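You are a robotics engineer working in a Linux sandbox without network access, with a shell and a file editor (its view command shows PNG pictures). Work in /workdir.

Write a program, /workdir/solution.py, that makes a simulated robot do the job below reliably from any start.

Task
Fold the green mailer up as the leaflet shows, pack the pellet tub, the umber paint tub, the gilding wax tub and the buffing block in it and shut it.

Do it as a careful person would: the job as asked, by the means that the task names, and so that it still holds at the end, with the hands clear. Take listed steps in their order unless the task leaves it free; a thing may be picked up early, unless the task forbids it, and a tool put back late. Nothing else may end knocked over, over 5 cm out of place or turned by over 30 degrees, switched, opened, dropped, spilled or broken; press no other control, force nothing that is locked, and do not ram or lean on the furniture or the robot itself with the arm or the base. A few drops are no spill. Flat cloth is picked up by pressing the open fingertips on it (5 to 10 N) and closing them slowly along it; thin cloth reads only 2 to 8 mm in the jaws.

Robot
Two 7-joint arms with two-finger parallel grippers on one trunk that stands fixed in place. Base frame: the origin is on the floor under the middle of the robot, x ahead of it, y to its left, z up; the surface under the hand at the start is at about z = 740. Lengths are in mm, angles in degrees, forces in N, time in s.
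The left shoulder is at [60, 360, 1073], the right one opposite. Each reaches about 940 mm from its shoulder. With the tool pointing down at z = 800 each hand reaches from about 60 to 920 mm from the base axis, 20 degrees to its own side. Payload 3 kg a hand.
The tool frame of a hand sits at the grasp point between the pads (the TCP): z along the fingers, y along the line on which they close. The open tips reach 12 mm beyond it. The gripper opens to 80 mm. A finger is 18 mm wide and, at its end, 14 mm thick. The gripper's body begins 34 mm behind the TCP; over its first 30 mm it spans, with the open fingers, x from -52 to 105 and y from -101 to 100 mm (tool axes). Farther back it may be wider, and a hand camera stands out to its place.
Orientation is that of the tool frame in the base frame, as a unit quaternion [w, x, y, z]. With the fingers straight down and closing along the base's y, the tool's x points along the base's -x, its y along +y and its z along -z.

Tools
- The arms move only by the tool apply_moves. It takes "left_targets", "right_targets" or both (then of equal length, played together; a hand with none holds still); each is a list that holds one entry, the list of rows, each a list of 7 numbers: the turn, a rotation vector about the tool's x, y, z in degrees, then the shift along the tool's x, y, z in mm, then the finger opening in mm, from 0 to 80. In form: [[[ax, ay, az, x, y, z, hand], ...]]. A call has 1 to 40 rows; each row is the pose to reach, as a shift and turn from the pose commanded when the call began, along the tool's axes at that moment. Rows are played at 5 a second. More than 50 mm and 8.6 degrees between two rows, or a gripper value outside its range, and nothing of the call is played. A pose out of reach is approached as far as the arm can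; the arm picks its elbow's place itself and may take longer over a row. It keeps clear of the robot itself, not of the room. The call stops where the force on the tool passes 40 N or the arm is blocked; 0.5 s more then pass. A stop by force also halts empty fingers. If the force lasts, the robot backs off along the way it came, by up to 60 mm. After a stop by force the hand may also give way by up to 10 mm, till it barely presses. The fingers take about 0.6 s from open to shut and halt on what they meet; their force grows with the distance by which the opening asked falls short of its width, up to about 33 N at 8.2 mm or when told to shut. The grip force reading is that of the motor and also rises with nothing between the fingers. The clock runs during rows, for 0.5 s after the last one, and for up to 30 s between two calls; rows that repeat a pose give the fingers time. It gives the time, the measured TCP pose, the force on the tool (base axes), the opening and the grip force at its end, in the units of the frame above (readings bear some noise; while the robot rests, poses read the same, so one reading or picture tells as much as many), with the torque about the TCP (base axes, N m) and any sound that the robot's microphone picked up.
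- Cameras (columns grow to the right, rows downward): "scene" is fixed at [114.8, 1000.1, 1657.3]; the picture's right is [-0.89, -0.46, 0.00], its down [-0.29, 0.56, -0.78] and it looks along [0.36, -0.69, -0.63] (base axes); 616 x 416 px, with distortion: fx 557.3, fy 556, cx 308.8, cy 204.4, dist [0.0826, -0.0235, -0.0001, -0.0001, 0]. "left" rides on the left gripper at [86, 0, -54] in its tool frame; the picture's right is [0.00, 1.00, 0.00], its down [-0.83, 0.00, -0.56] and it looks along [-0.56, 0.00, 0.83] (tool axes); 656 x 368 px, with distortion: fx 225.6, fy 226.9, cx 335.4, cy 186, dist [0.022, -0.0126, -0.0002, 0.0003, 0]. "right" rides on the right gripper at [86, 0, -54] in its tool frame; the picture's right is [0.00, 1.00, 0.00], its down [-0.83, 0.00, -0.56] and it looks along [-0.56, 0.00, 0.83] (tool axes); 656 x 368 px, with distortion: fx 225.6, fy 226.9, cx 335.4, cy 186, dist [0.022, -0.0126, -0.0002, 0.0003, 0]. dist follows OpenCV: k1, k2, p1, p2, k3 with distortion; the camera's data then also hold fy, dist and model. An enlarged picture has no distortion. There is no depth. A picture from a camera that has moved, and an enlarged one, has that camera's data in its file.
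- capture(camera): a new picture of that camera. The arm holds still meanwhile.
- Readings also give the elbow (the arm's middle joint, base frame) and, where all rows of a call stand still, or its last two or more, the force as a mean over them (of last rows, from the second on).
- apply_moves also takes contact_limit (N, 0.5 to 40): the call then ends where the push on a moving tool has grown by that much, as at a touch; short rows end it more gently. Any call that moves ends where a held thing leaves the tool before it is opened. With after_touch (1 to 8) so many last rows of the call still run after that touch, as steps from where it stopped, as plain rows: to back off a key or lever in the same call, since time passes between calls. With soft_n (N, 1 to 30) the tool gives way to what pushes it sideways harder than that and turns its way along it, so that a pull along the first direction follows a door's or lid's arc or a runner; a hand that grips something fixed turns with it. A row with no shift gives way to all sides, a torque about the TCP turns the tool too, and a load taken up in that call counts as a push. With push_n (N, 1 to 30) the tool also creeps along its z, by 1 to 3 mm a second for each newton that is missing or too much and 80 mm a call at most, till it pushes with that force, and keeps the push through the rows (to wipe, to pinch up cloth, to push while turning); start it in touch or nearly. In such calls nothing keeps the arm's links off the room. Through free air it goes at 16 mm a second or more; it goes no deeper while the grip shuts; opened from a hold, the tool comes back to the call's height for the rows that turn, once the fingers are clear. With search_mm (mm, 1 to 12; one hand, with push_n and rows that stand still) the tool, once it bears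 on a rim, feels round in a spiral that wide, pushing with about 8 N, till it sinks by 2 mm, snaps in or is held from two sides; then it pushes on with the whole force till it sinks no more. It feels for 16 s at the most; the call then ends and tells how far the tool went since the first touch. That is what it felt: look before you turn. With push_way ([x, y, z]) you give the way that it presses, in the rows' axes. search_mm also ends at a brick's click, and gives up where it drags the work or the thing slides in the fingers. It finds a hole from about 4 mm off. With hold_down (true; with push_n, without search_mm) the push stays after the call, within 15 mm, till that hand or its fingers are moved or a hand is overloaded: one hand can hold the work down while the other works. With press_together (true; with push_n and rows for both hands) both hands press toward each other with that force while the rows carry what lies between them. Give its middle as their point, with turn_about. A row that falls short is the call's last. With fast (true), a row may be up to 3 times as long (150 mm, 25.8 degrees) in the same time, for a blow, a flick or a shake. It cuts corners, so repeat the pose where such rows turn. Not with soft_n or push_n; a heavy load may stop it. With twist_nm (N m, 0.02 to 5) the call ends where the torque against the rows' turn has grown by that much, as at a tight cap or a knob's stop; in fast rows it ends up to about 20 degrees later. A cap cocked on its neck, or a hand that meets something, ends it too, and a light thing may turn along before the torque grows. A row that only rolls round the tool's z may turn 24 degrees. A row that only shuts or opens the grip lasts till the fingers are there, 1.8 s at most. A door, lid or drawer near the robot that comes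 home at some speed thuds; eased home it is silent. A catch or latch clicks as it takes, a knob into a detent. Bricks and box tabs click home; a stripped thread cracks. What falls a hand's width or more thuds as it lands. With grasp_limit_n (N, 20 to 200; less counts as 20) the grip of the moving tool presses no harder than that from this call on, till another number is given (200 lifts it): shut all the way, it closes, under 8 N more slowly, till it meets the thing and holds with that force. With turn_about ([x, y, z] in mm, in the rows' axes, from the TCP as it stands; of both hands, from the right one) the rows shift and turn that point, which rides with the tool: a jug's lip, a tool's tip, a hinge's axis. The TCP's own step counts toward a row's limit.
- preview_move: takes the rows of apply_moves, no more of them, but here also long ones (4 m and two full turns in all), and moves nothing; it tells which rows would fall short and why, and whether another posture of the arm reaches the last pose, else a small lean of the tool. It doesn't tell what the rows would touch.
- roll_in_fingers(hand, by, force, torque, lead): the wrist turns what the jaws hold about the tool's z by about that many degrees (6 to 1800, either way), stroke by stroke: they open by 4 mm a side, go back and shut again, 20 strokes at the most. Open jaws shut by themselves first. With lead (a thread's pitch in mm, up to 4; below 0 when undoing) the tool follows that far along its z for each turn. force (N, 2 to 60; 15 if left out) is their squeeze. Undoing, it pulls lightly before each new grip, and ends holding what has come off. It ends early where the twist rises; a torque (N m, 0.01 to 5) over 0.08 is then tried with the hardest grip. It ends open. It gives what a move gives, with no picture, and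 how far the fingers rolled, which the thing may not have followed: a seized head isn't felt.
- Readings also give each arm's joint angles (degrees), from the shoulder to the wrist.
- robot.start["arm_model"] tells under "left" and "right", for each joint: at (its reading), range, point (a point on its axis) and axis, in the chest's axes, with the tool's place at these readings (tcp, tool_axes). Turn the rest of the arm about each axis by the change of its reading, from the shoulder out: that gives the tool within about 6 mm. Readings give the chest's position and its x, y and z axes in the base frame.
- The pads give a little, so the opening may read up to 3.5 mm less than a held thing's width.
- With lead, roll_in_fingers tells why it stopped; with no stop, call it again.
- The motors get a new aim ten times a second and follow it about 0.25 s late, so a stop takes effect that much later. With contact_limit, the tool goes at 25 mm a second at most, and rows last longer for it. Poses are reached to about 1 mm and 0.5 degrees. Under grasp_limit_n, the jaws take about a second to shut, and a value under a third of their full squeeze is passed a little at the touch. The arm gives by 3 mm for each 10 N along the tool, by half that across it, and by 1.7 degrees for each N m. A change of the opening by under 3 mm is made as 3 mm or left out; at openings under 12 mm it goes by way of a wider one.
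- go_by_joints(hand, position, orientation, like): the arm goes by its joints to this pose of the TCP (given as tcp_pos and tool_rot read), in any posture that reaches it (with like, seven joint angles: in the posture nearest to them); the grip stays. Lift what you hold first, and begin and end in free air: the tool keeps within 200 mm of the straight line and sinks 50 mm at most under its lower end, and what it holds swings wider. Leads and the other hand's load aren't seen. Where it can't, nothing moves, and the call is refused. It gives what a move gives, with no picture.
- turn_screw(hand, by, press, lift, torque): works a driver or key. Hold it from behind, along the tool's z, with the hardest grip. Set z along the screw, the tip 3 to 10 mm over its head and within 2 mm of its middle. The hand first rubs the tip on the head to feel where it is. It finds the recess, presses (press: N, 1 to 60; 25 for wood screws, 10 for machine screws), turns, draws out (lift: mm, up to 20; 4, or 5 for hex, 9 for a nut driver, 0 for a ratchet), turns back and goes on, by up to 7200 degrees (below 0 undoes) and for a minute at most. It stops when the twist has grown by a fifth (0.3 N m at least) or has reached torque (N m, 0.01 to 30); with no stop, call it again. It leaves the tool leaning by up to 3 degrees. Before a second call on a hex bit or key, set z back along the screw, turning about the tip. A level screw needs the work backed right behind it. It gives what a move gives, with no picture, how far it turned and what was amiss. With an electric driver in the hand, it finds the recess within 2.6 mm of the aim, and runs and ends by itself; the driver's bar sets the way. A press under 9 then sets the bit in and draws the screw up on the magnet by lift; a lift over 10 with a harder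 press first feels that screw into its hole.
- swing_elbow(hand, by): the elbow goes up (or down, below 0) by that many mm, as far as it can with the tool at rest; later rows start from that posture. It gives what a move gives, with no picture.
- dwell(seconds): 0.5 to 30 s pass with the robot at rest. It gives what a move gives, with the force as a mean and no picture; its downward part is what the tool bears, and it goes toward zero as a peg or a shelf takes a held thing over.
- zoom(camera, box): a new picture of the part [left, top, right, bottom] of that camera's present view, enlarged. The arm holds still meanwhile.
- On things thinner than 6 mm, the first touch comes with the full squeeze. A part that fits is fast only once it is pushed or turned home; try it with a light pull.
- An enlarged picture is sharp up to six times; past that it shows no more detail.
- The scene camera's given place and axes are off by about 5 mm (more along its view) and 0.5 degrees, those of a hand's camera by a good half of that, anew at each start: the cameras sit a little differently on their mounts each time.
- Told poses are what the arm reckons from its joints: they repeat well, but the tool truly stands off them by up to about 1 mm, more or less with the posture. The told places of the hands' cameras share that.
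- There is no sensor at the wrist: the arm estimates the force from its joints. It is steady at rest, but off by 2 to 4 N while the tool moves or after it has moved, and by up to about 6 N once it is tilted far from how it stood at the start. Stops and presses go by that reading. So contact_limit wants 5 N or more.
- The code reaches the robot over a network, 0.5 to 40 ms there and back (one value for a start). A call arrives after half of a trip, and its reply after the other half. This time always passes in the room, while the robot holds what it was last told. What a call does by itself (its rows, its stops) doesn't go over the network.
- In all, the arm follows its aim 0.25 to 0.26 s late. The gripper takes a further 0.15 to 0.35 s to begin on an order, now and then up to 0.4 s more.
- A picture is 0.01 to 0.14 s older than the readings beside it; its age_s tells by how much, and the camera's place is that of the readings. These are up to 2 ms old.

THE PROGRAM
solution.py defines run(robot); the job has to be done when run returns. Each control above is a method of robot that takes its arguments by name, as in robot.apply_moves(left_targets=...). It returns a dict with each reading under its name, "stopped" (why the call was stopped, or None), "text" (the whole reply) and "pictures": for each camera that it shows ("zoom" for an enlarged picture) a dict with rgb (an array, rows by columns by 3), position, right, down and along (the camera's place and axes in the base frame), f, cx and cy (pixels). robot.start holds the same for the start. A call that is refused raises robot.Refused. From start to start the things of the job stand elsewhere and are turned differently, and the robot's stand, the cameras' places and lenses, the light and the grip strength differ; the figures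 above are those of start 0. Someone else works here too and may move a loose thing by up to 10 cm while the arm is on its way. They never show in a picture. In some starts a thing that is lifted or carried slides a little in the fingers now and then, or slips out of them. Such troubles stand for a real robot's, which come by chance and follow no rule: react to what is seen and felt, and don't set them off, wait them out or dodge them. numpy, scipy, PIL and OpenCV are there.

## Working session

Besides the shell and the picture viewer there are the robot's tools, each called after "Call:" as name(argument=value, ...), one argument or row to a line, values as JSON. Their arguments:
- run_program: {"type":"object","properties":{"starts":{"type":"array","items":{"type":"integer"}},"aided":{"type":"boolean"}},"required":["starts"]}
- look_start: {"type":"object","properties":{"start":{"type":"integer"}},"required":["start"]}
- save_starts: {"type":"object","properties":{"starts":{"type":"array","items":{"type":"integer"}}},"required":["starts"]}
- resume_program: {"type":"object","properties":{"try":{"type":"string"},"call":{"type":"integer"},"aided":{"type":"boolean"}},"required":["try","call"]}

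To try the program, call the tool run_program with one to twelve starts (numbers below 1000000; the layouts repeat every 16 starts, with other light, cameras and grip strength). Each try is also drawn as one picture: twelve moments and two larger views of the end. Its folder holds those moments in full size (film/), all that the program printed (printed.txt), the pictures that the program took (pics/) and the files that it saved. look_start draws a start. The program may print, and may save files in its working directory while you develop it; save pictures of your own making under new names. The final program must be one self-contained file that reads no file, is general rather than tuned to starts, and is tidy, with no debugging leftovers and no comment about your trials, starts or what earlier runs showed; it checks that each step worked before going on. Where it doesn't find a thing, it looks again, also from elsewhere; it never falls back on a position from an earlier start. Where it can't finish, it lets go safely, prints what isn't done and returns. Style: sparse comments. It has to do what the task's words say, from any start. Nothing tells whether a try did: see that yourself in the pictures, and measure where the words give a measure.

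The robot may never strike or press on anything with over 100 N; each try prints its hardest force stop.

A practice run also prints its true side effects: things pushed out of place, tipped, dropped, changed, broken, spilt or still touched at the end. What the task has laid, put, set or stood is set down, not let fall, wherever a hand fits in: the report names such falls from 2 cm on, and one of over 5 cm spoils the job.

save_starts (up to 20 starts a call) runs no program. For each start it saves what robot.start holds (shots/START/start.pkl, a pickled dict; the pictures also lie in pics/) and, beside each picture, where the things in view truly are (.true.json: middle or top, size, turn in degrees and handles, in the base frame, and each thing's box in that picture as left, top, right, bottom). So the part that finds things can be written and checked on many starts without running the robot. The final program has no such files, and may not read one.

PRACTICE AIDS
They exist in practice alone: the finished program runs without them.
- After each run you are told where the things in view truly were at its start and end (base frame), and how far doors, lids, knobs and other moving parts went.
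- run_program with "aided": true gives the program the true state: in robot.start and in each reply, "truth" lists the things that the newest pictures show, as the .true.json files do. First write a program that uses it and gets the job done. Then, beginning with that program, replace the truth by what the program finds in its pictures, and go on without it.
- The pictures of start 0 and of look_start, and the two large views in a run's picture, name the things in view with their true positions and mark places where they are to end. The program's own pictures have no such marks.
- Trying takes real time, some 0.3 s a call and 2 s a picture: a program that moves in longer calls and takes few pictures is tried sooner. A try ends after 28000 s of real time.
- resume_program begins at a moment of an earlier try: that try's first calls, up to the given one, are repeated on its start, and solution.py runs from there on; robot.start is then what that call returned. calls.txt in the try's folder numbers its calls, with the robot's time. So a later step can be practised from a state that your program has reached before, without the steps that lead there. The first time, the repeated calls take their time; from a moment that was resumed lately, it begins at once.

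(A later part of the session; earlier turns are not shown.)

```bash
cd /workdir && cat dev2/c_eyes.py
```

```text
THINGS = {'pellet tub': (53, 53, 30), 'umber paint tub': (37, 37, 26), 'gilding wax tub': (37, 37, 22),
          'buffing block': (70, 36, 22)}
TABLE_TOP, BOARD = 740, 9
# With its origin this far behind the table's edge, the blank's front wall overhangs it.
OVERHANG_FROM = 97


def panel(part, side=None):
    return part if side is None else HAND[side] + ' ' + part


def mirrored(half):
    return np.array(half + [(x, -y) for x, y in half[::-1]], float)


def blank_panels():
    """For each panel of the flat blank: its parent, the way it points, the distance of its hinge, its outline."""
    panels = {'floor': (None, X, 0, rectangle(-59, 59, -98, 98)),
              'front wall': ('floor', -X, 59, mirrored([(-107, 0.1), (-110, 7), (-117, 10), (-117, 95), (-59, 95)])),
              'back wall': ('floor', X, 59, rectangle(59, 117, -95, 95)),
              'lid': ('back wall', X, 117, rectangle(117, 231.4, -87, 87)),
              'tuck flap': ('lid', X, 231.4, mirrored([(231.4, 82.5), (263, 82.5), (273, 80), (280.3, 72.5), (283, 62.5)]))}
    ear = np.array([(62, 95), (62, 149), (100, 149), (113, 124), (115, 95)])
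    wing = [(118, 87), (124, 105), (142, 120), (167, 135.5), (208, 135.5), (224, 87)]
    for side in SIDES:
        for name, parent, distance, outline in (
                ('front ear', 'front wall', 95, ear * (-1, 1)), ('back ear', 'back wall', 95, ear),
                ('outer wall', 'floor', 98, rectangle(-61, 61, 98, 156.2)),
                ('wall top', panel('outer wall', side), 156.2, rectangle(-61, 61, 156.2, 163)),
                ('inner wall', panel('wall top', side), 163, [(-57, 163), (-54, 219), (54, 219), (57, 163)]),
                ('lid wing', 'lid', 87, wing)):
            panels[panel(name, side)] = (parent, side * Y, distance, np.array(outline, float) * (1, side))
    return panels


def rim_points():
    """Points along the panels' edges: (panel number, point, way along the edge, way out of the panel)."""
    rim = []
    for number, (*_, outline) in enumerate(PANELS.values()):
        sense = np.sign(cv2.contourArea(np.float32(outline), True))
        for a, b in zip(outline, np.roll(outline, -1, axis=0)):
            length = np.linalg.norm(b - a)
            dx, dy = (b - a) / length
            for along in np.linspace(0, length, int(length / 6) + 2)[1:-1]:
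                rim.append((number, (*a + along * np.array([dx, dy]), 1.5), (dx, dy, 0), (sense * dy, -sense * dx, 0)))
    return [np.array(column) for column in zip(*rim)]


PANELS = blank_panels()
RIM = rim_points()
CORNERS = np.array([(x, y, 1.5) for *_, outline in PANELS.values() for x, y in outline])
CORNER_PANEL = np.array([number for number, (*_, outline) in enumerate(PANELS.values()) for _ in outline])
EARS = {-1: 'front ear', 1: 'back ear'}
LOCKED = {'front ear': 89.5, 'back ear': 89.5, 'outer wall': 89.5, 'wall top': 85, 'inner wall': 95}


@functools.lru_cache(4096)
def crease(name, angle):
    _, (x, y, _), distance, _ = PANELS[name]
    return hinge(np.array([x * distance, y * distance, 1.5]), (y, -x, 0), angle)


def panel_poses(state):
    poses = {}
    for name, (parent, *_) in PANELS.items():
        poses[name] = poses[parent] @ crease(name, state[name]) if parent else flat(
            state['x'], state['y'], state['angle'], state['z'])
    return np.array(list(poses.values()))


def placed(poses, numbers, points):
    return np.einsum('nij,nj->ni', poses[numbers, :3, :3], points) + poses[numbers, :3, 3]


def footprint(name, place):
    length, width, _ = THINGS[name]
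    if length == width:
        return apply(place, [way(angle) * width / 2 for angle in range(0, 360, 20)])
    return apply(place, rectangle(-length, length, -width, width) / 2)


def thing_masks(tone):
    """Which pixels have each thing's colour, for tones taken relative to the board's wood."""
    red, blue, light = np.moveaxis(tone, -1, 0)
    purple = red + blue / 2
    lit = np.uint8(np.clip(np.nan_to_num(light + 0.8 * np.clip(blue, 0, 0.25)) * 80 + 170, 0, 255))
    bright = cv2.subtract(lit, cv2.medianBlur(lit, 151)) > 17
    return {'pellet tub': bright & (abs(blue - 0.25) < 0.11) & (abs(red + 0.13) < 0.09),
            'umber paint tub': (purple > 0.055) & (blue < 0.4),
            'gilding wax tub': (purple < -0.065) & (blue < -0.14) & (red > -0.03),
            'buffing block': (blue > 0.48) & (red > 0)}


def centroid(outline):
    moments = cv2.moments(outline)
    return np.array([moments['m10'], moments['m01']]) / moments['m00']


def sample(image, pixels):
    u, v = np.float32(np.moveaxis(pixels, -1, 0))
    return cv2.remap(image, u, v, cv2.INTER_LINEAR, borderValue=(np.nan,) * 4)


def cleaned(mask, *steps):
    mask = np.uint8(mask)
    for operation, size in steps:
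        mask = cv2.morphologyEx(mask, operation, cv2.getStructuringElement(cv2.MORPH_ELLIPSE, (size, size)))
    return cv2.findContours(mask, cv2.RETR_EXTERNAL, cv2.CHAIN_APPROX_NONE)[0]


class View:
    """An undistorted picture; what the fingers hide is NaN."""

    def __init__(self, picture, side, hand, opening):
        self.side = side
        self.lens = np.array([[picture['f'], 0, picture['cx']], [0, picture['fy'], picture['cy']], [0, 0, 1]])
        self.told = pose(picture['position'], np.c_[picture['right'], picture['down'], picture['along']])
        self.mount(np.zeros(6))
        rgb = np.float32(picture['rgb'])
        maps = cv2.initUndistortRectifyMap(self.lens, np.array(picture['dist'], float), None, self.lens,
                                           rgb.shape[1::-1], cv2.CV_32FC1)
        rgb = sample(cv2.GaussianBlur(rgb, (0, 0), 0.7), np.dstack(maps))
        for sign in SIDES:
            finger = [(x, sign * (opening / 2 + y), z) for x in (-16, 18) for y, z in ((-7, 17), (21, 17), (-7, -34), (34, -34))]
            cv2.fillConvexPoly(rgb, cv2.convexHull(np.int32(self.project(apply(hand, finger)))), (np.nan,) * 3)
        red, green, blue = np.moveaxis(np.log(rgb + 4), -1, 0)
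        self.tone = np.dstack([red - green, blue - green, green])
        self.greenness = rgb[..., 1] - rgb[..., 0]
        card = (red - green < -0.27) & (blue < green)
        self.green = np.float32(np.where(card, 1, -1) * np.isfinite(green))
        grown = cv2.dilate(self.green, cv2.getStructuringElement(cv2.MORPH_ELLIPSE, (5, 5)))
        self.coarse = cv2.blur(np.where(grown > 0, self.green ** 2, self.green), (3, 3))[::2, ::2].copy()

    def mount(self, error):
        self.camera = self.told @ pose(error[:3], turn(error[3:], 1))
        self.matrix = self.lens @ np.linalg.inv(self.camera)[:3]

    def project(self, points):
        pixels = points @ self.matrix[:, :3].T + self.matrix[:, 3]
        return pixels[..., :2] / np.maximum(pixels[..., 2:], 10)

    def ground(self, pixel, height):
        ray = self.camera[:3, :3] @ np.linalg.solve(self.lens, [*pixel, 1])
        return (self.camera[:3, 3] + ray * (height - self.camera[2, 3]) / min(ray[2], -0.05))[:2]

    def overlook(self, points):
        """Keeps what is not green within these points from counting against the model."""
        mask = cv2.fillConvexPoly(np.zeros(self.coarse.shape, np.uint8), cv2.convexHull(np.int32(self.project(points) / 2)), 1)
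        self.coarse[(mask > 0) & (self.coarse < 0)] = 0

    def silhouette(self, poses, scale):
        mask = np.zeros(np.int32(np.ceil(np.multiply(self.green.shape, scale))), np.uint8)
        pixels = np.int32(self.project(placed(poses, CORNER_PANEL, CORNERS)) * 16 * scale)
        for polygon in np.split(pixels, np.flatnonzero(np.diff(CORNER_PANEL)) + 1):
            cv2.fillPoly(mask, [polygon], 1, shift=4)
        return mask

    def outline(self, poses, reach):
        """Pairs points of the model's outline with the green edge that lies within `reach` pixels."""
        numbers, points, along, out = RIM
        rays = self.camera[:3, 3] - placed(poses, numbers, points)
        facing = np.sum(poses[numbers, :3, 2] * rays, axis=1) / np.linalg.norm(rays, axis=1)
        points = points + np.outer(np.sign(facing), 1.5 * Z)
        pixels, ahead, outside = (self.project(placed(poses, numbers, points + step)) for step in (0, along, out))
        normals = (ahead - pixels)[:, ::-1] * (1, -1)
        normals *= (np.sign(np.sum(normals * (outside - pixels), axis=1)) / np.linalg.norm(normals, axis=1))[:, None]
        across = lambda image, steps, scale=1: sample(image, scale * (pixels[:, None] + steps[..., None] * normals[:, None]))
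        covered = across(np.float32(self.silhouette(poses, 3)), np.array([-2, 1.3, 2.5, 4]), 3)
        steps = np.arange(-reach, reach + 0.1, 0.5)
        drop = across(self.greenness, steps - 1) - across(self.greenness, steps + 1)
        usable = np.isfinite(drop).all(axis=1) & (covered[:, 0] > 0.5) & (covered[:, 1:].max(axis=1) < 0.5) & (abs(facing) > 0.15)
        drop = np.nan_to_num(drop)
        peak = np.maximum(drop - 0.6 * drop.max(axis=1, keepdims=True), 0)
        peak *= np.abs(steps - steps[drop.argmax(axis=1), None]) < 2.1
        offsets = peak @ steps / (peak.sum(axis=1) + 1e-6)
        sides = across(self.green, offsets[:, None] + (-2, 2.5))
        usable &= (sides[:, 0] > 0) & (sides[:, 1] < 0) & (np.abs(offsets) < reach - 0.8)
        return [column[usable] for column in (numbers, points, normals, pixels + offsets[:, None] * normals)]


class Plan:
    """A top view of a level plane with 2 mm cells."""

    def __init__(self, frame, x0, x1, y0, y1):
        self.frame, self.corner = frame, np.array([x0, y0])
        self.cells = np.stack(np.meshgrid(np.arange(x0, x1, 2.0), np.arange(y0, y1, 2.0), [0.0]), axis=-1)[:, :, 0]

    def read(self, view, image, height=0):
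        return sample(image, view.project(apply(self.frame, self.cells + height * Z)))

    def points(self, cells):
        return apply(self.frame, np.reshape(cells, (-1, 2)) * 2 + self.corner)[:, :2]


class Eyes:
    def __init__(self, robot, arms):
        self.robot, self.arms = robot, arms
        self.mounts = {side: np.zeros(6) for side in SIDES}
        self.state = dict.fromkeys([*PANELS, 'x', 'y', 'angle'], 0.0)
        self.state['z'] = TABLE_TOP + BOARD
        self.loose, self.hopes = set(), {}
        self.lift = 0.0
        self.things, self.clutter, self.wood = {}, [], {}
        self.board = self.board_size = self.bench = None

    def frame(self, x, y, angle):
        return flat(x, y, angle, self.state['z'])

    @property
    def mailer(self):
        return self.frame(self.state['x'], self.state['y'], self.state['angle'])

    def point_of(self, name, point):
        return apply(panel_poses({**self.state, 'x': 0, 'y': 0, 'z': 0, 'angle': 0})[list(PANELS).index(name)], point)

    def view(self, side):
        picture = self.robot.capture(camera=HAND[side])['pictures'][HAND[side]]
        view = View(picture, side, self.arms.measured(side), self.arms.opening(side))
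        view.told[2, 3] += self.lift
        view.mount(self.mounts[side])
        return view

    def correct_height(self, by):
        """Moves everything that was seen, the cameras too, to the height at which the board was felt."""
        self.lift += by
        self.state['z'] += by
        self.board, self.bench = shifted(self.board, z=by), shifted(self.bench, z=by)

    def cover(self, views, state):
        """Green pixels less other pixels under the model, and the number of pixels seen under it."""
        poses = panel_poses(state)
        under = np.concatenate([view.coarse[view.silhouette(poses, 0.5) > 0] for view in views])
        return under.sum(), np.count_nonzero(under)

    def search(self, views, start, names, sizes=(16, 8, 4, 2)):
        """Moves the model's named numbers to where it covers the most green."""
        folds = [name for name in names if name in PANELS]
        merit = lambda state: self.cover(views, state)[0] - 0.25 * sum(abs(state[n] - start[n]) for n in folds)
        best, score = start, merit(start)
        for size in sizes:
            for _ in range(8):
                before = score
                for name in names:
                    steps = (-4, -2, -1, 1, 2, 4) if name in PANELS else (-0.4, 0.4) if name == 'angle' else (-1, 1)
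                    values = [best[name] + size * step for step in steps]
                    for trial in [{**best, name: v} for v in values if name not in PANELS or -8 < v < 115]:
                        best, score = max((best, score), (trial, merit(trial)), key=lambda pair: pair[1])
                if score == before:
                    break
        return best, score

    def fit(self, views, state, names, calibrate=False):
        """Lays the model's outline on the green edges; with `calibrate` it finds the cameras' mounts as well."""
        start = np.array([state[name] for name in names] + [0.0] * 12 * calibrate)
        spread = np.array([0.7 if name == 'z' else 8.0 for name in names] + ([3] * 3 + [0.3] * 3) * 4 * calibrate)[:len(start)]

        def poses_for(values):
            if calibrate:
                self.mounts = dict(zip(SIDES, values[-12:].reshape(2, 6)))
                for view in views:
                    view.mount(self.mounts[view.side])
            return panel_poses({**state, **dict(zip(names, values))})

        def errors(values):
            poses = poses_for(values)
            gaps = [np.sum((view.project(placed(poses, numbers, points)) - edges) * normals, axis=1)
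                    for view, (numbers, points, normals, edges) in zip(views, pairs)]
            gaps = np.concatenate(gaps)
            return np.append(gaps / (1 + (gaps / 0.6) ** 2) ** 0.3, (values - start) / spread)

        values = start
        for reach in (6, 4, 3, 2.5):
            poses = poses_for(values)
            pairs = [view.outline(poses, reach) for view in views]
            values = values + least_squares(lambda change: errors(values + change), 0 * values, method='lm',
                                            diff_step=1e-4, max_nfev=8 * len(values) + 8).x
        self.errors = errors(values)[:-len(values)]
        return {**state, **dict(zip(names, values))}

    def is_seen(self, views, state):
        score, count = self.cover(views, state)
        return count > 250 * len(views) and score > 0.5 * count

    def find_blank(self, views):
        """Looks for the flat blank all over the table."""
        plan = Plan(self.frame(0, 0, 0), 200, 1000, -600, 800)
        green = np.nansum([plan.read(view, view.green) for view in views], axis=0)
        blobs = cleaned(green > 0, (cv2.MORPH_CLOSE, 7), (cv2.MORPH_OPEN, 15))
        if not blobs:
            return False
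        middle = plan.points(centroid(max(blobs, key=cv2.contourArea)))[0]
        starts = [{**self.state, **dict(zip('xy', middle - 58 * way(a))), 'angle': a} for a in range(-180, 180, 15)]
        starts.sort(key=lambda state: -self.cover(views, state)[0])
        state = max((self.search(views, start, ('x', 'y', 'angle')) for start in starts[:3]), key=lambda r: r[1])[0]
        if self.is_seen(views, state):
            self.state = state
            return True
        return False

    def calibrate(self, views):
        state = self.search(views, self.state, ('x', 'y', 'angle'), (4, 2))[0]
        self.state = self.fit(views, state, ('x', 'y', 'angle', 'z'), calibrate=True)

    def expect(self, hopes=()):
        """Tells what the coming step should change; folds that are named stay in question from then on."""
        self.hopes = dict(hopes)
        self.loose |= set(self.hopes) & set(PANELS)

    def fix(self, folds):
        self.state.update(folds)
        self.loose -= set(folds)

    def find_mailer(self, views):
        if not self.loose:
            self.find_blank(views)
        folds, place = sorted(self.loose), ['x', 'y', 'angle']
        hoped = {**self.state, **self.hopes}
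        for view in views:
            view.overlook(apply(self.frame(hoped['x'], hoped['y'], hoped['angle']) @ pose(59 * Z), rectangle(-56, 56, -90, 90)))
        results = [self.search(views, hoped, folds + place, (8, 4, 2))]
        state, score = self.search(views, self.state, place + folds, (32, 16, 8, 4, 2))
        results.append((state, score - 12))
        state = self.fit(views, max(results, key=lambda result: result[1])[0], place + folds)
        if self.is_seen(views, state):
            self.state, self.hopes = state, {}
            return True
        return False

    def mosaic(self, views, plan, height=0):
        layers = [plan.read(view, view.tone, height) - self.wood[view.side] for view in views]
        return np.moveaxis(np.ma.median(np.ma.masked_invalid(layers), axis=0).filled(np.nan), -1, 0)

    def find_board(self, views):
        """Finds the board, the table's edge in front of it and the clutter around it."""
        near = apply(self.mailer, grid(range(-110, 280, 10), range(-260, 261, 10)))[None]
        for side in SIDES:
            tones = np.hstack([sample(view.tone, view.project(near)) for view in views if view.side == side])[0]
            self.wood[side] = np.median(tones[tones[:, 0] > -0.1], axis=0)
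        plan = Plan(self.frame(self.state['x'], self.state['y'], 0), -400, 560, -560, 560)
        red, blue, light = self.mosaic(views, plan)
        covered = ((abs(blue) < 0.14) & (light > -0.45)) | ((red < -0.35) & (blue < 0.3))
        blobs = cleaned(covered, (cv2.MORPH_CLOSE, 3), (cv2.MORPH_OPEN, 41))
        if not blobs:
            return False
        middle, size, angle = cv2.minAreaRect(np.float32(plan.points(max(blobs, key=cv2.contourArea))))
        self.board = self.frame(*middle, wrap(angle, 90))
        depth, width = self.board_size = np.array(size if abs(wrap(angle, 180)) < 45 else size[::-1]) / 2

        blue = self.mosaic(views, Plan(self.board, -depth - 100, -depth - 7, -200, 200), -BOARD)[1]
        profile = np.median(np.nan_to_num(blue), axis=0)[::-1]
        edge = -depth - 7 - 2 * np.cumprod(profile > 0.78 * profile[:4].max()).sum()
        self.bench = self.board @ pose((edge + OVERHANG_FROM, 0, 0))

        plan = Plan(self.board, edge + 10, depth + 30, -width - 400, width + 400)
        red, blue, light = self.mosaic(views, plan, -BOARD)
        foreign = ((abs(blue - 0.27) > 0.1) | (light < -0.7)) & (abs(plan.cells[..., 1]) > width + 10)
        self.clutter = [plan.points(blob) for blob in cleaned(foreign, (cv2.MORPH_CLOSE, 9), (cv2.MORPH_OPEN, 51))]
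        return 180 < depth < 320 and 280 < width < 450

    def beyond_board(self, points):
        return np.max(np.abs(apply(np.linalg.inv(self.board), points)[..., :2]) - self.board_size, axis=-1)

    def level(self, spot):
        """The height on which a thing stands at this spot; one that straddles the board's edge sits part way down."""
        if np.all(np.abs(apply(np.linalg.inv(self.mailer), spot)[:2]) < (59, 98)):
            return self.state['z'] + 3
        return self.state['z'] - BOARD * np.clip(self.beyond_board(spot) / 22, 0, 1)

    def match(self, view, name, blob):
        """How well the thing can account for this patch, and the place at which it does."""
        length, width, height = THINGS[name]
        hull = np.float32(cv2.convexHull(blob))
        aim, area = centroid(hull), cv2.contourArea(hull)
        spot, results = view.ground(aim, self.state['z'] + height / 2), []
        x, y, _ = apply(np.linalg.inv(self.bench), spot)
        if not 10 - OVERHANG_FROM < x < 400 or abs(y) > 620 or room([spot], self.clutter)[0] < 5:
            return 0, None
        # The patch shows either the whole thing or, where its side takes on the colour around it, only its top.
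        for bottom in (-height / 2, height / 2):
            for count, angle in enumerate([0] * 4 + list(range(2, 180, 2)) * (length != width)):
                place = flat(*spot, angle, self.level(spot) + height / 2)
                solid = np.vstack([footprint(name, place) + z * Z for z in (bottom, height / 2)])
                model = cv2.convexHull(np.float32(view.project(solid)))
                shared = cv2.intersectConvexConvex(hull, model)[0]
                if count > 2:
                    results.append((shared / (area + cv2.contourArea(model) - shared), place))
                spot = spot + view.ground(aim, place[2, 3]) - view.ground(centroid(model), place[2, 3])
        overlap, place = max(results, key=lambda result: result[0])
        return overlap * min(1, cv2.contourArea(blob) / area + 0.1), place

    def find_things(self, views, names=THINGS, wanted=lambda place: True):
        """Notes where the named things lie and returns those that were seen."""
        found = {}
        for view in views:
            masks = thing_masks(view.tone - self.wood[view.side])
            for name in names:
                for blob in cleaned(masks[name], (cv2.MORPH_OPEN, 3), (cv2.MORPH_CLOSE, 5)):
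                    if cv2.contourArea(blob) > 80:
                        overlap, place = self.match(view, name, blob)
                        if overlap > found.get(name, [0.72])[0] and wanted(place):
                            found[name] = overlap, place
        self.things.update({name: place for name, (_, place) in found.items()})
        return found
```

```bash
cd /workdir && cat dev2/r_resume.py dev2/x1.py dev2/x2.py res.py; cat mk2.sh; ls runs | tail -20; grep -n "hold_ears\|roll_side\|click_side\|lock_side\|right_end" runs/071_start12/log.txt | head -40
```

```text
def DEV(job):
    e = job.eyes; e.shot('scene', 'resume'); e.find_mailer(); job.arms.frame = e.mailer
    b = e.t['packing board']; e.bench = flat(*b['centre'][:2], b['yaw'] + 90, 749) @ pose((-158, 0, 0))
    job.clicked = {s for s in SIDES if job.fold(s, 'wall top') > 78 and job.fold(s, 'outer wall') > 80}
    if len(job.clicked) < 2: job.fold_box()
    if job.folds['tuck flap'] < 20 and job.fold(RIGHT, 'lid wing') < 20: job.fill_box()
    job.close_box()

def DEV(job):
    a, e = job.arms, job.eyes; a.frame = e.mailer
    try: lower_lid(a)
    except Snag as s:
        print(s); print(a.reply['text']); print(np.round(a.place(RIGHT), 2)); print(np.round(job.local(a.goal[RIGHT][0]), 2), len(a.trail), a.lag(RIGHT))

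def DEV(job):
    a = job.arms; a.frame = flat(490, 80, 0, 749); a.both([stand_by(LEFT)], [stand_by(RIGHT)])
    print(a.reply['chest position'])
    for y in (-40, 100):
      for lean in (18, 22, 26, 30, 35, 40):
        line = []
        for z in (-24, -12, 5, 25, 45):
            def step(p):
                p.all = []; p.go(RIGHT, [at((400, y, z), 0, lean, part=HEEL)], step=400); p.all = p.all[-1:]
                p.go(RIGHT, [at((190, y, z), 0, lean, part=HEEL)], step=6)
            t, w = preview(a, flat(0, 0, 0, 749), step)
            m = re.search(r'\(row (\d+): ([^;]*)', t)
            line.append('%d%s' % (400 - 6 * (int(m.group(1)) - 2), 'b' if 'body' in m.group(2) else 'j') if m else '-')
        print(y, lean, ' '.join(line))
"""res.py run call [file]: build solution.py for a resume, with the truth known at that moment."""
import sys, pickle, glob, subprocess, re
run, call = glob.glob('runs/%s*' % sys.argv[1])[0], int(sys.argv[2])
T = {}
try:
    for d in pickle.load(open(run + '/data.pkl', 'rb')):
        if d['call'] + int(sys.argv[4] if len(sys.argv) > 4 else 0) <= call: T = d['truth']
except FileNotFoundError: pass
open('dev2/q_state.py', 'w').write('\n_T.update(%r)\n' % T)
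subprocess.run(['./mk2.sh', 'dev2/q_state.py', sys.argv[3] if len(sys.argv) > 3 else 'dev2/r_resume.py'])
print(run, len(T))
#!/bin/sh
cd /workdir; E=${EYES:-dev2/c_eyes.py}
cat dev2/a_geo.py dev2/b_arms.py $E dev2/d_steps.py dev2/e_job.py dev2/z_dev.py "$@" > solution.py; python3 -m py_compile solution.py
062_start9
063_start6
064_start6
065_start1
065_start5
065_start6
065_start9
066_start9
067_start1
067_start5
067_start6
068_start1
069_start13
069_start15
069_start5
070_start12
070_start15
070_start4
071_start0
071_start12
104:116 hold_ears:842 M[-1,0,1] y-0 l[1,90,76]F[-1,-4,-1]w76
105:117 hold_ears:847 M[0,0,1] y-0 BW=83 FW=85 l[1,90,64]F[-1,-4,10]w45
107:119 roll_side_wall:868 M[0,0,1] y-0 ROW=41 l[1,90,64]F[-1,-4,10]w45 r[-5,-216,36]F[2,0,1]w50
108:120 roll_side_wall:869 M[0,0,2] y-0 RFE=89 RIW=3 ROW=84 RWT=4 l[1,90,64]F[-1,-3,9]w45 r[-5,-144,94]F[0,-3,1]w50
109:121 roll_side_wall:870 M[0,0,1] y-0 RBE=90 RIW=15 ROW=90 RWT=75 l[0,90,64]F[-1,-4,8]w45 r[-5,-79,63]F[0,-2,3]w50
110:122 roll_side_wall:871 M[0,0,1] y-0 LBE=75 RIW=56 RWT=88 l[1,90,64]F[-2,-3,8]w45 r[-5,-87,21]F[1,-1,4]w50
111:123 roll_side_wall:872 M[0,1,1] y-0 RIW=77 l[1,90,64]F[-1,-3,7]w45 r[-6,-90,19]F[0,2,2]w21
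112:124 click_side_wall:879 M[2,-2,1] y1 LBE=72 LFE=72 RIW=111 RWT=69 l[1,90,63]F[0,-3,8]w46 r[-1,-97,20]F[-1,-4,6]w9
113:125 click_side_wall:880 M[2,-2,1] y1 l[1,90,63]F[0,-3,8]w46 r[-1,-97,20]F[-1,-4,6]w9
114:126 click_side_wall:881 M[2,-2,1] y1 l[1,90,63]F[-1,-3,8]w46 r[-1,-97,21]F[0,1,1]w20
115:127 click_side_wall:882 M[2,-2,1] y1 RIW=109 l[1,90,63]F[-1,-2,8]w46 r[-2,-95,22]F[1,-1,0]w20
116:128 click_side_wall:879 M[2,-1,2] y1 RIW=111 l[1,90,63]F[-1,-2,8]w45 r[-2,-96,19]F[0,-2,0]w9
117:129 click_side_wall:880 M[2,-1,1] y1 l[1,90,63]F[-1,-3,8]w46 r[-2,-96,18]F[1,-2,0]w9
118:130 click_side_wall:881 M[2,-1,1] y1 RIW=102 l[1,90,63]F[-1,-3,8]w46 r[-2,-95,19]F[1,1,1]w20
119:131 click_side_wall:882 M[2,-1,1] y1 LFE=74 RIW=97 RWT=72 l[1,90,63]F[-1,-3,8]w46 r[-2,-94,22]F[2,0,0]w20
120:132 lock_side:1259 M[1,-2,1] y2 LFE=72 l[0,90,64]F[-1,-5,0]w50
121:133 click_side_wall:879 M[2,0,2] y-0 RIW=112 RWT=68 r[-2,-95,19]F[2,-1,2]w9
122:134 click_side_wall:880 M[3,0,1] y-0 r[-2,-95,19]F[2,-1,0]w9
123:135 click_side_wall:881 M[3,-3,1] y-0 RIW=100 r[-2,-95,19]F[1,-1,0]w20
124:136 click_side_wall:882 M[2,-3,3] y-0 t1 LFE=68 r[-2,-95,22]F[3,1,1]w20
125:137 click_side_wall:879 M[2,-1,2] y-0 LBE=69 RIW=113 r[-2,-95,19]F[2,-1,-1]w9
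126:138 click_side_wall:880 M[2,-1,1] y-0 r[-2,-95,18]F[2,-2,4]w9
127:139 click_side_wall:881 M[2,-3,1] y-0 RIW=102 r[-2,-95,18]F[1,0,0]w20
128:140 click_side_wall:882 M[1,-6,4] y-0 t1 LBE=68 LFE=64 RIW=92 ROW=89 RWT=75 r[-2,-95,22]F[3,-2,0]w20
129:141 lock_side:1265 M[2,-7,1] y1 LBE=66 LFE=58 RBE=79 RFE=81 RIW=66 ROW=52 RWT=47 r[-3,-95,94]F[2,-1,-2]w30
130:142 lock_side:1268 M[2,-7,2] y-0 BW=80 FW=83 r[-40,-220,199]F[1,-1,0]w30
135:148 hold_ears:842 M[-2,1,1] y-1 FW=76 l[0,89,76]F[0,-4,-2]w76
136:149 hold_ears:847 M[-3,1,1] y0 BW=82 FW=73 L=-0 l[0,90,63]F[-1,-4,5]w46
157:172 hold_ears:842 M[-2,0,1] y0 BW=72 l[0,90,77]F[-1,-4,-1]w76
158:173 hold_ears:847 M[-2,0,1] y0 BW=83 FW=86 l[1,90,64]F[-2,-4,10]w45
160:175 roll_side_wall:868 M[-2,0,1] y0 l[1,90,64]F[-1,-4,9]w45 r[-5,-218,36]F[0,-1,2]w50
161:176 roll_side_wall:869 M[-2,0,1] y0 l[1,90,64]F[-1,-4,10]w45 r[-5,-143,94]F[2,0,0]w50
162:177 roll_side_wall:870 M[-2,0,1] y0 RBE=80 RWT=50 l[1,90,64]F[-1,-4,9]w45 r[-5,-79,61]F[1,-2,1]w50
163:178 roll_side_wall:871 M[-2,0,1] y0 r[-4,-78,61]F[2,-2,8]w50  >> stopped in row 6 (right hand): the force on the tool passed its limit at 49 N
164:179 roll_side_wall:871 M[-1,0,1] y0 LBE=75 LFE=78 l[2,91,65]F[0,-5,2]w46 r[-3,-77,61]F[0,-2,6]w50  >> stopped in row 6 (right hand): the force on the tool passed its limit at 44 N
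172:188 hold_ears:842 M[-1,0,2] y-0 BW=79 FW=75 l[1,90,76]F[0,-3,-2]w76
173:189 hold_ears:847 M[-1,0,1] y-0 BW=86 FW=87 l[1,90,63]F[-1,-4,10]w46
175:191 roll_side_wall:868 M[-1,0,2] y-0 l[1,90,63]F[0,-4,10]w46 r[-5,-216,36]F[-1,-1,2]w50
176:192 roll_side_wall:869 M[-1,0,1] y-0 RFE=82 l[1,90,63]F[0,-3,11]w46 r[-5,-143,94]F[1,-1,0]w50
177:193 roll_side_wall:870 M[-1,0,1] y-0 RBE=81 RWT=49 l[1,90,63]F[0,-4,10]w46 r[-5,-80,62]F[2,-1,2]w50
```

```bash
cd /workdir && for r in 065_start5 065_start6 065_start9 069_start13 069_start15 070_start4 070_start12 071_start0; do echo "== $r"; grep -E "hold_ears|roll_side|click_side|right_end" runs/$r/log.txt | head -14 | cut -c1-190; done
```

```text
== 065_start5
== 065_start6
== 065_start9
137 hold_ears:444 M[0,-1,1] y-1 BW=72 l[2,88,76]F[3,1,1]w76
138 hold_ears:449 M[0,-1,1] y-1 BW=87 FW=87 l[3,89,63]F[2,0,14]w46
139 roll_side_wall:471 M[0,-1,1] y-1 ROW=38 l[3,89,63]F[2,-1,14]w46 r[-2,-222,34]F[1,1,0]w50
140 roll_side_wall:472 M[0,-1,1] y-1 RIW=4 ROW=82 RWT=4 l[3,89,63]F[1,0,13]w46 r[-2,-148,92]F[0,-1,2]w50
141 roll_side_wall:473 M[0,-1,1] y-1 RBE=90 RFE=90 RIW=10 ROW=90 RWT=82 l[3,88,63]F[1,-1,13]w46 r[-1,-83,61]F[1,-1,2]w50
142 roll_side_wall:474 M[0,-1,1] y-1 RIW=48 RWT=99 l[3,88,63]F[1,0,13]w46 r[-1,-91,20]F[0,0,3]w50
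143 roll_side_wall:475 M[0,-5,2] y-1 LBE=73 LFE=77 RIW=64 RWT=97 l[3,87,63]F[1,-2,12]w46 r[-2,-93,18]F[-1,6,1]w24
144 click_side_wall:482 M[2,-8,1] y0 LBE=66 LFE=67 RIW=102 RWT=70 l[3,88,63]F[2,-1,11]w46 r[2,-100,19]F[-3,-3,6]w14
145 click_side_wall:483 M[2,-7,2] y0 RIW=98 RWT=82 l[3,89,63]F[2,1,12]w45 r[2,-102,16]F[0,-3,2]w9  >> heard: click,click
146 click_side_wall:484 M[2,-7,1] y0 l[3,89,63]F[2,1,12]w45 r[1,-100,17]F[0,0,0]w21
147 click_side_wall:485 M[2,-7,1] y0 RIW=96 l[3,89,63]F[2,1,12]w45 r[1,-100,20]F[-1,-1,1]w21
172 roll_side_wall:471 M[5,-2,2] y-1 LOW=56 l[-3,193,73]F[0,2,1]w50  >> stopped in row 15 (left hand): the force on the tool passed its limit at 40 N
173 roll_side_wall:471 M[2,-1,3] y-1 t1 LIW=3 LOW=58 LWT=4 l[-4,189,76]F[1,5,6]w50 r[-58,-62,36]F[2,-5,0]w3
174 roll_side_wall:472 M[0,3,3] y0 t1 LFE=89 LOW=86 l[-5,143,93]F[1,2,-1]w50
== 069_start13
161 hold_ears:468 M[0,0,1] y0 l[-1,91,78]F[1,-2,-1]w76
162 hold_ears:473 M[0,0,1] y0 BW=83 FW=84 LBE=79 LFE=80 l[0,91,65]F[-1,-2,9]w46
164 roll_side_wall:494 M[0,0,1] y0 ROW=40 l[0,91,65]F[-1,-2,10]w46 r[-5,-218,36]F[-2,-2,3]w50
165 roll_side_wall:495 M[0,0,2] y0 RFE=88 RIW=3 ROW=84 RWT=4 l[0,91,65]F[0,-2,8]w46 r[-5,-143,94]F[-1,-3,2]w50
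166 roll_side_wall:496 M[0,1,1] y0 RBE=90 RIW=12 ROW=90 RWT=78 l[0,91,65]F[-1,0,9]w46 r[-5,-79,62]F[-2,-3,4]w50
167 roll_side_wall:497 M[0,1,1] y0 RIW=58 RWT=88 r[-5,-87,21]F[0,-1,3]w50
168 roll_side_wall:498 M[0,0,2] y0 RIW=80 ROW=89 RWT=86 l[0,91,64]F[1,-2,7]w46 r[-5,-90,19]F[0,2,1]w21
169 click_side_wall:505 M[2,-2,1] y1 LBE=74 LFE=73 RIW=111 RWT=69 l[0,91,64]F[1,0,7]w46 r[-1,-97,20]F[-1,-6,5]w9
170 click_side_wall:506 M[2,-2,1] y1 RIW=108 ROW=90 RWT=72 l[0,91,64]F[1,0,7]w46 r[-1,-97,19]F[-1,-6,5]w9
171 click_side_wall:507 M[2,-2,1] y1 l[0,91,64]F[1,0,7]w46 r[-2,-97,19]F[0,-1,1]w20
172 click_side_wall:508 M[2,-2,1] y1 RIW=99 RWT=80 r[-2,-96,22]F[1,-2,1]w20  >> heard: click,click
197 roll_side_wall:494 M[0,1,2] y0 LOW=46 l[-6,218,37]F[-1,0,-1]w50
198 roll_side_wall:495 M[0,1,2] y0 LFE=89 LOW=85 LWT=3 l[-6,144,95]F[2,1,-1]w50
199 roll_side_wall:496 M[0,0,1] y0 LBE=90 LIW=10 LOW=90 LWT=79 l[-6,79,62]F[0,2,2]w50
== 069_start15
== 070_start4
127 hold_ears:478 M[0,-1,1] y0 l[1,91,76]F[0,0,0]w76
128 hold_ears:483 M[0,-1,1] y0 BW=85 FW=88 l[2,90,63]F[0,0,10]w46
130 roll_side_wall:504 M[0,-1,1] y0 ROW=41 l[2,90,63]F[0,1,10]w46 r[-5,-216,36]F[-2,1,-1]w50
131 roll_side_wall:505 M[0,-1,2] y0 RFE=89 RIW=3 ROW=85 RWT=4 l[1,90,63]F[0,0,10]w46 r[-4,-144,94]F[0,-2,-1]w50
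132 roll_side_wall:506 M[0,-1,1] y0 RBE=90 RIW=11 ROW=90 RWT=80 l[1,90,63]F[0,0,11]w46 r[-5,-79,61]F[-2,-2,0]w50
133 roll_side_wall:507 M[0,-1,1] y0 RIW=44 RWT=99 l[1,90,63]F[-1,0,10]w46 r[-5,-87,21]F[0,1,1]w50
134 roll_side_wall:508 M[0,-1,1] y0 RIW=63 l[1,90,63]F[0,0,10]w46 r[-5,-89,20]F[0,5,1]w24
135 click_side_wall:515 M[2,-2,1] y1 LBE=73 LFE=76 RIW=108 RWT=73 l[1,90,63]F[1,1,9]w46 r[-1,-97,21]F[-5,-6,7]w9
136 click_side_wall:516 M[2,-2,1] y1 RIW=101 RWT=80 l[1,90,63]F[1,1,9]w46 r[-1,-97,19]F[-2,-2,2]w9  >> heard: click,click
137 click_side_wall:517 M[2,-2,1] y1 l[1,90,63]F[1,1,9]w46 r[-1,-97,19]F[-2,1,-1]w20
138 click_side_wall:518 M[2,-2,1] y1 RIW=98 l[1,90,63]F[1,1,9]w46 r[-1,-95,22]F[0,1,-2]w20
163 roll_side_wall:504 M[1,0,2] y0 LOW=45 l[-4,217,35]F[0,1,0]w50
164 roll_side_wall:505 M[1,0,2] y0 LFE=89 LIW=3 LOW=85 LWT=4 l[-4,143,94]F[0,2,-2]w50
165 roll_side_wall:506 M[1,0,2] y0 LBE=90 LIW=10 LOW=90 LWT=81 l[-4,79,61]F[1,1,1]w50
== 070_start12
== 071_start0
132 hold_ears:842 M[0,-1,1] y-1 l[-2,90,77]F[0,0,-1]w76
133 hold_ears:847 M[0,-1,1] y-1 BW=80 FW=85 LBE=77 l[-1,90,64]F[1,0,10]w45
135 roll_side_wall:868 M[0,-1,1] y-1 ROW=44 l[-1,90,64]F[1,0,10]w45 r[-6,-216,35]F[2,-2,1]w50
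136 roll_side_wall:869 M[0,-1,2] y-1 RFE=89 RIW=3 ROW=85 RWT=4 l[-1,90,64]F[1,1,10]w45 r[-5,-143,94]F[-1,-2,2]w50
137 roll_side_wall:870 M[0,-1,1] y-1 RBE=96 RFE=96 RIW=21 ROW=91 RWT=70 l[-2,90,63]F[0,1,9]w45 r[-5,-78,62]F[-1,-2,4]w50
138 roll_side_wall:871 M[0,-1,1] y-1 RBE=92 RFE=90 RIW=75 l[-2,90,64]F[0,1,11]w44 r[-5,-86,22]F[0,1,3]w50
139 roll_side_wall:872 M[0,0,1] y-1 RBE=89 RIW=98 ROW=89 RWT=66 l[-2,90,64]F[-1,0,11]w45 r[-5,-90,19]F[0,3,0]w22
140 click_side_wall:879 M[2,-1,2] y0 LFE=79 RIW=114 l[-2,89,64]F[-1,1,10]w45 r[-2,-97,19]F[-1,-3,1]w9
141 click_side_wall:880 M[2,-1,2] y0 l[-2,89,64]F[-1,1,10]w45 r[-2,-96,18]F[0,-3,0]w9
142 click_side_wall:881 M[2,-1,1] y0 RIW=108 RWT=60 l[-1,89,64]F[-1,1,10]w45 r[-2,-94,19]F[0,2,0]w20
143 click_side_wall:882 M[2,-1,1] y0 RIW=104 RWT=64 l[-1,89,63]F[0,0,9]w45 r[-2,-94,21]F[0,1,0]w20
144 click_side_wall:879 M[2,-1,2] y0 RIW=116 l[-1,89,64]F[1,0,9]w45 r[-2,-96,19]F[-1,-2,0]w9
145 click_side_wall:880 M[2,0,2] y0 l[-1,89,64]F[1,0,9]w45 r[-2,-96,18]F[-1,-3,-1]w9
146 click_side_wall:881 M[2,0,1] y0 RIW=110 RWT=60 l[-1,89,64]F[1,0,9]w45 r[-2,-94,19]F[0,2,1]w20
```

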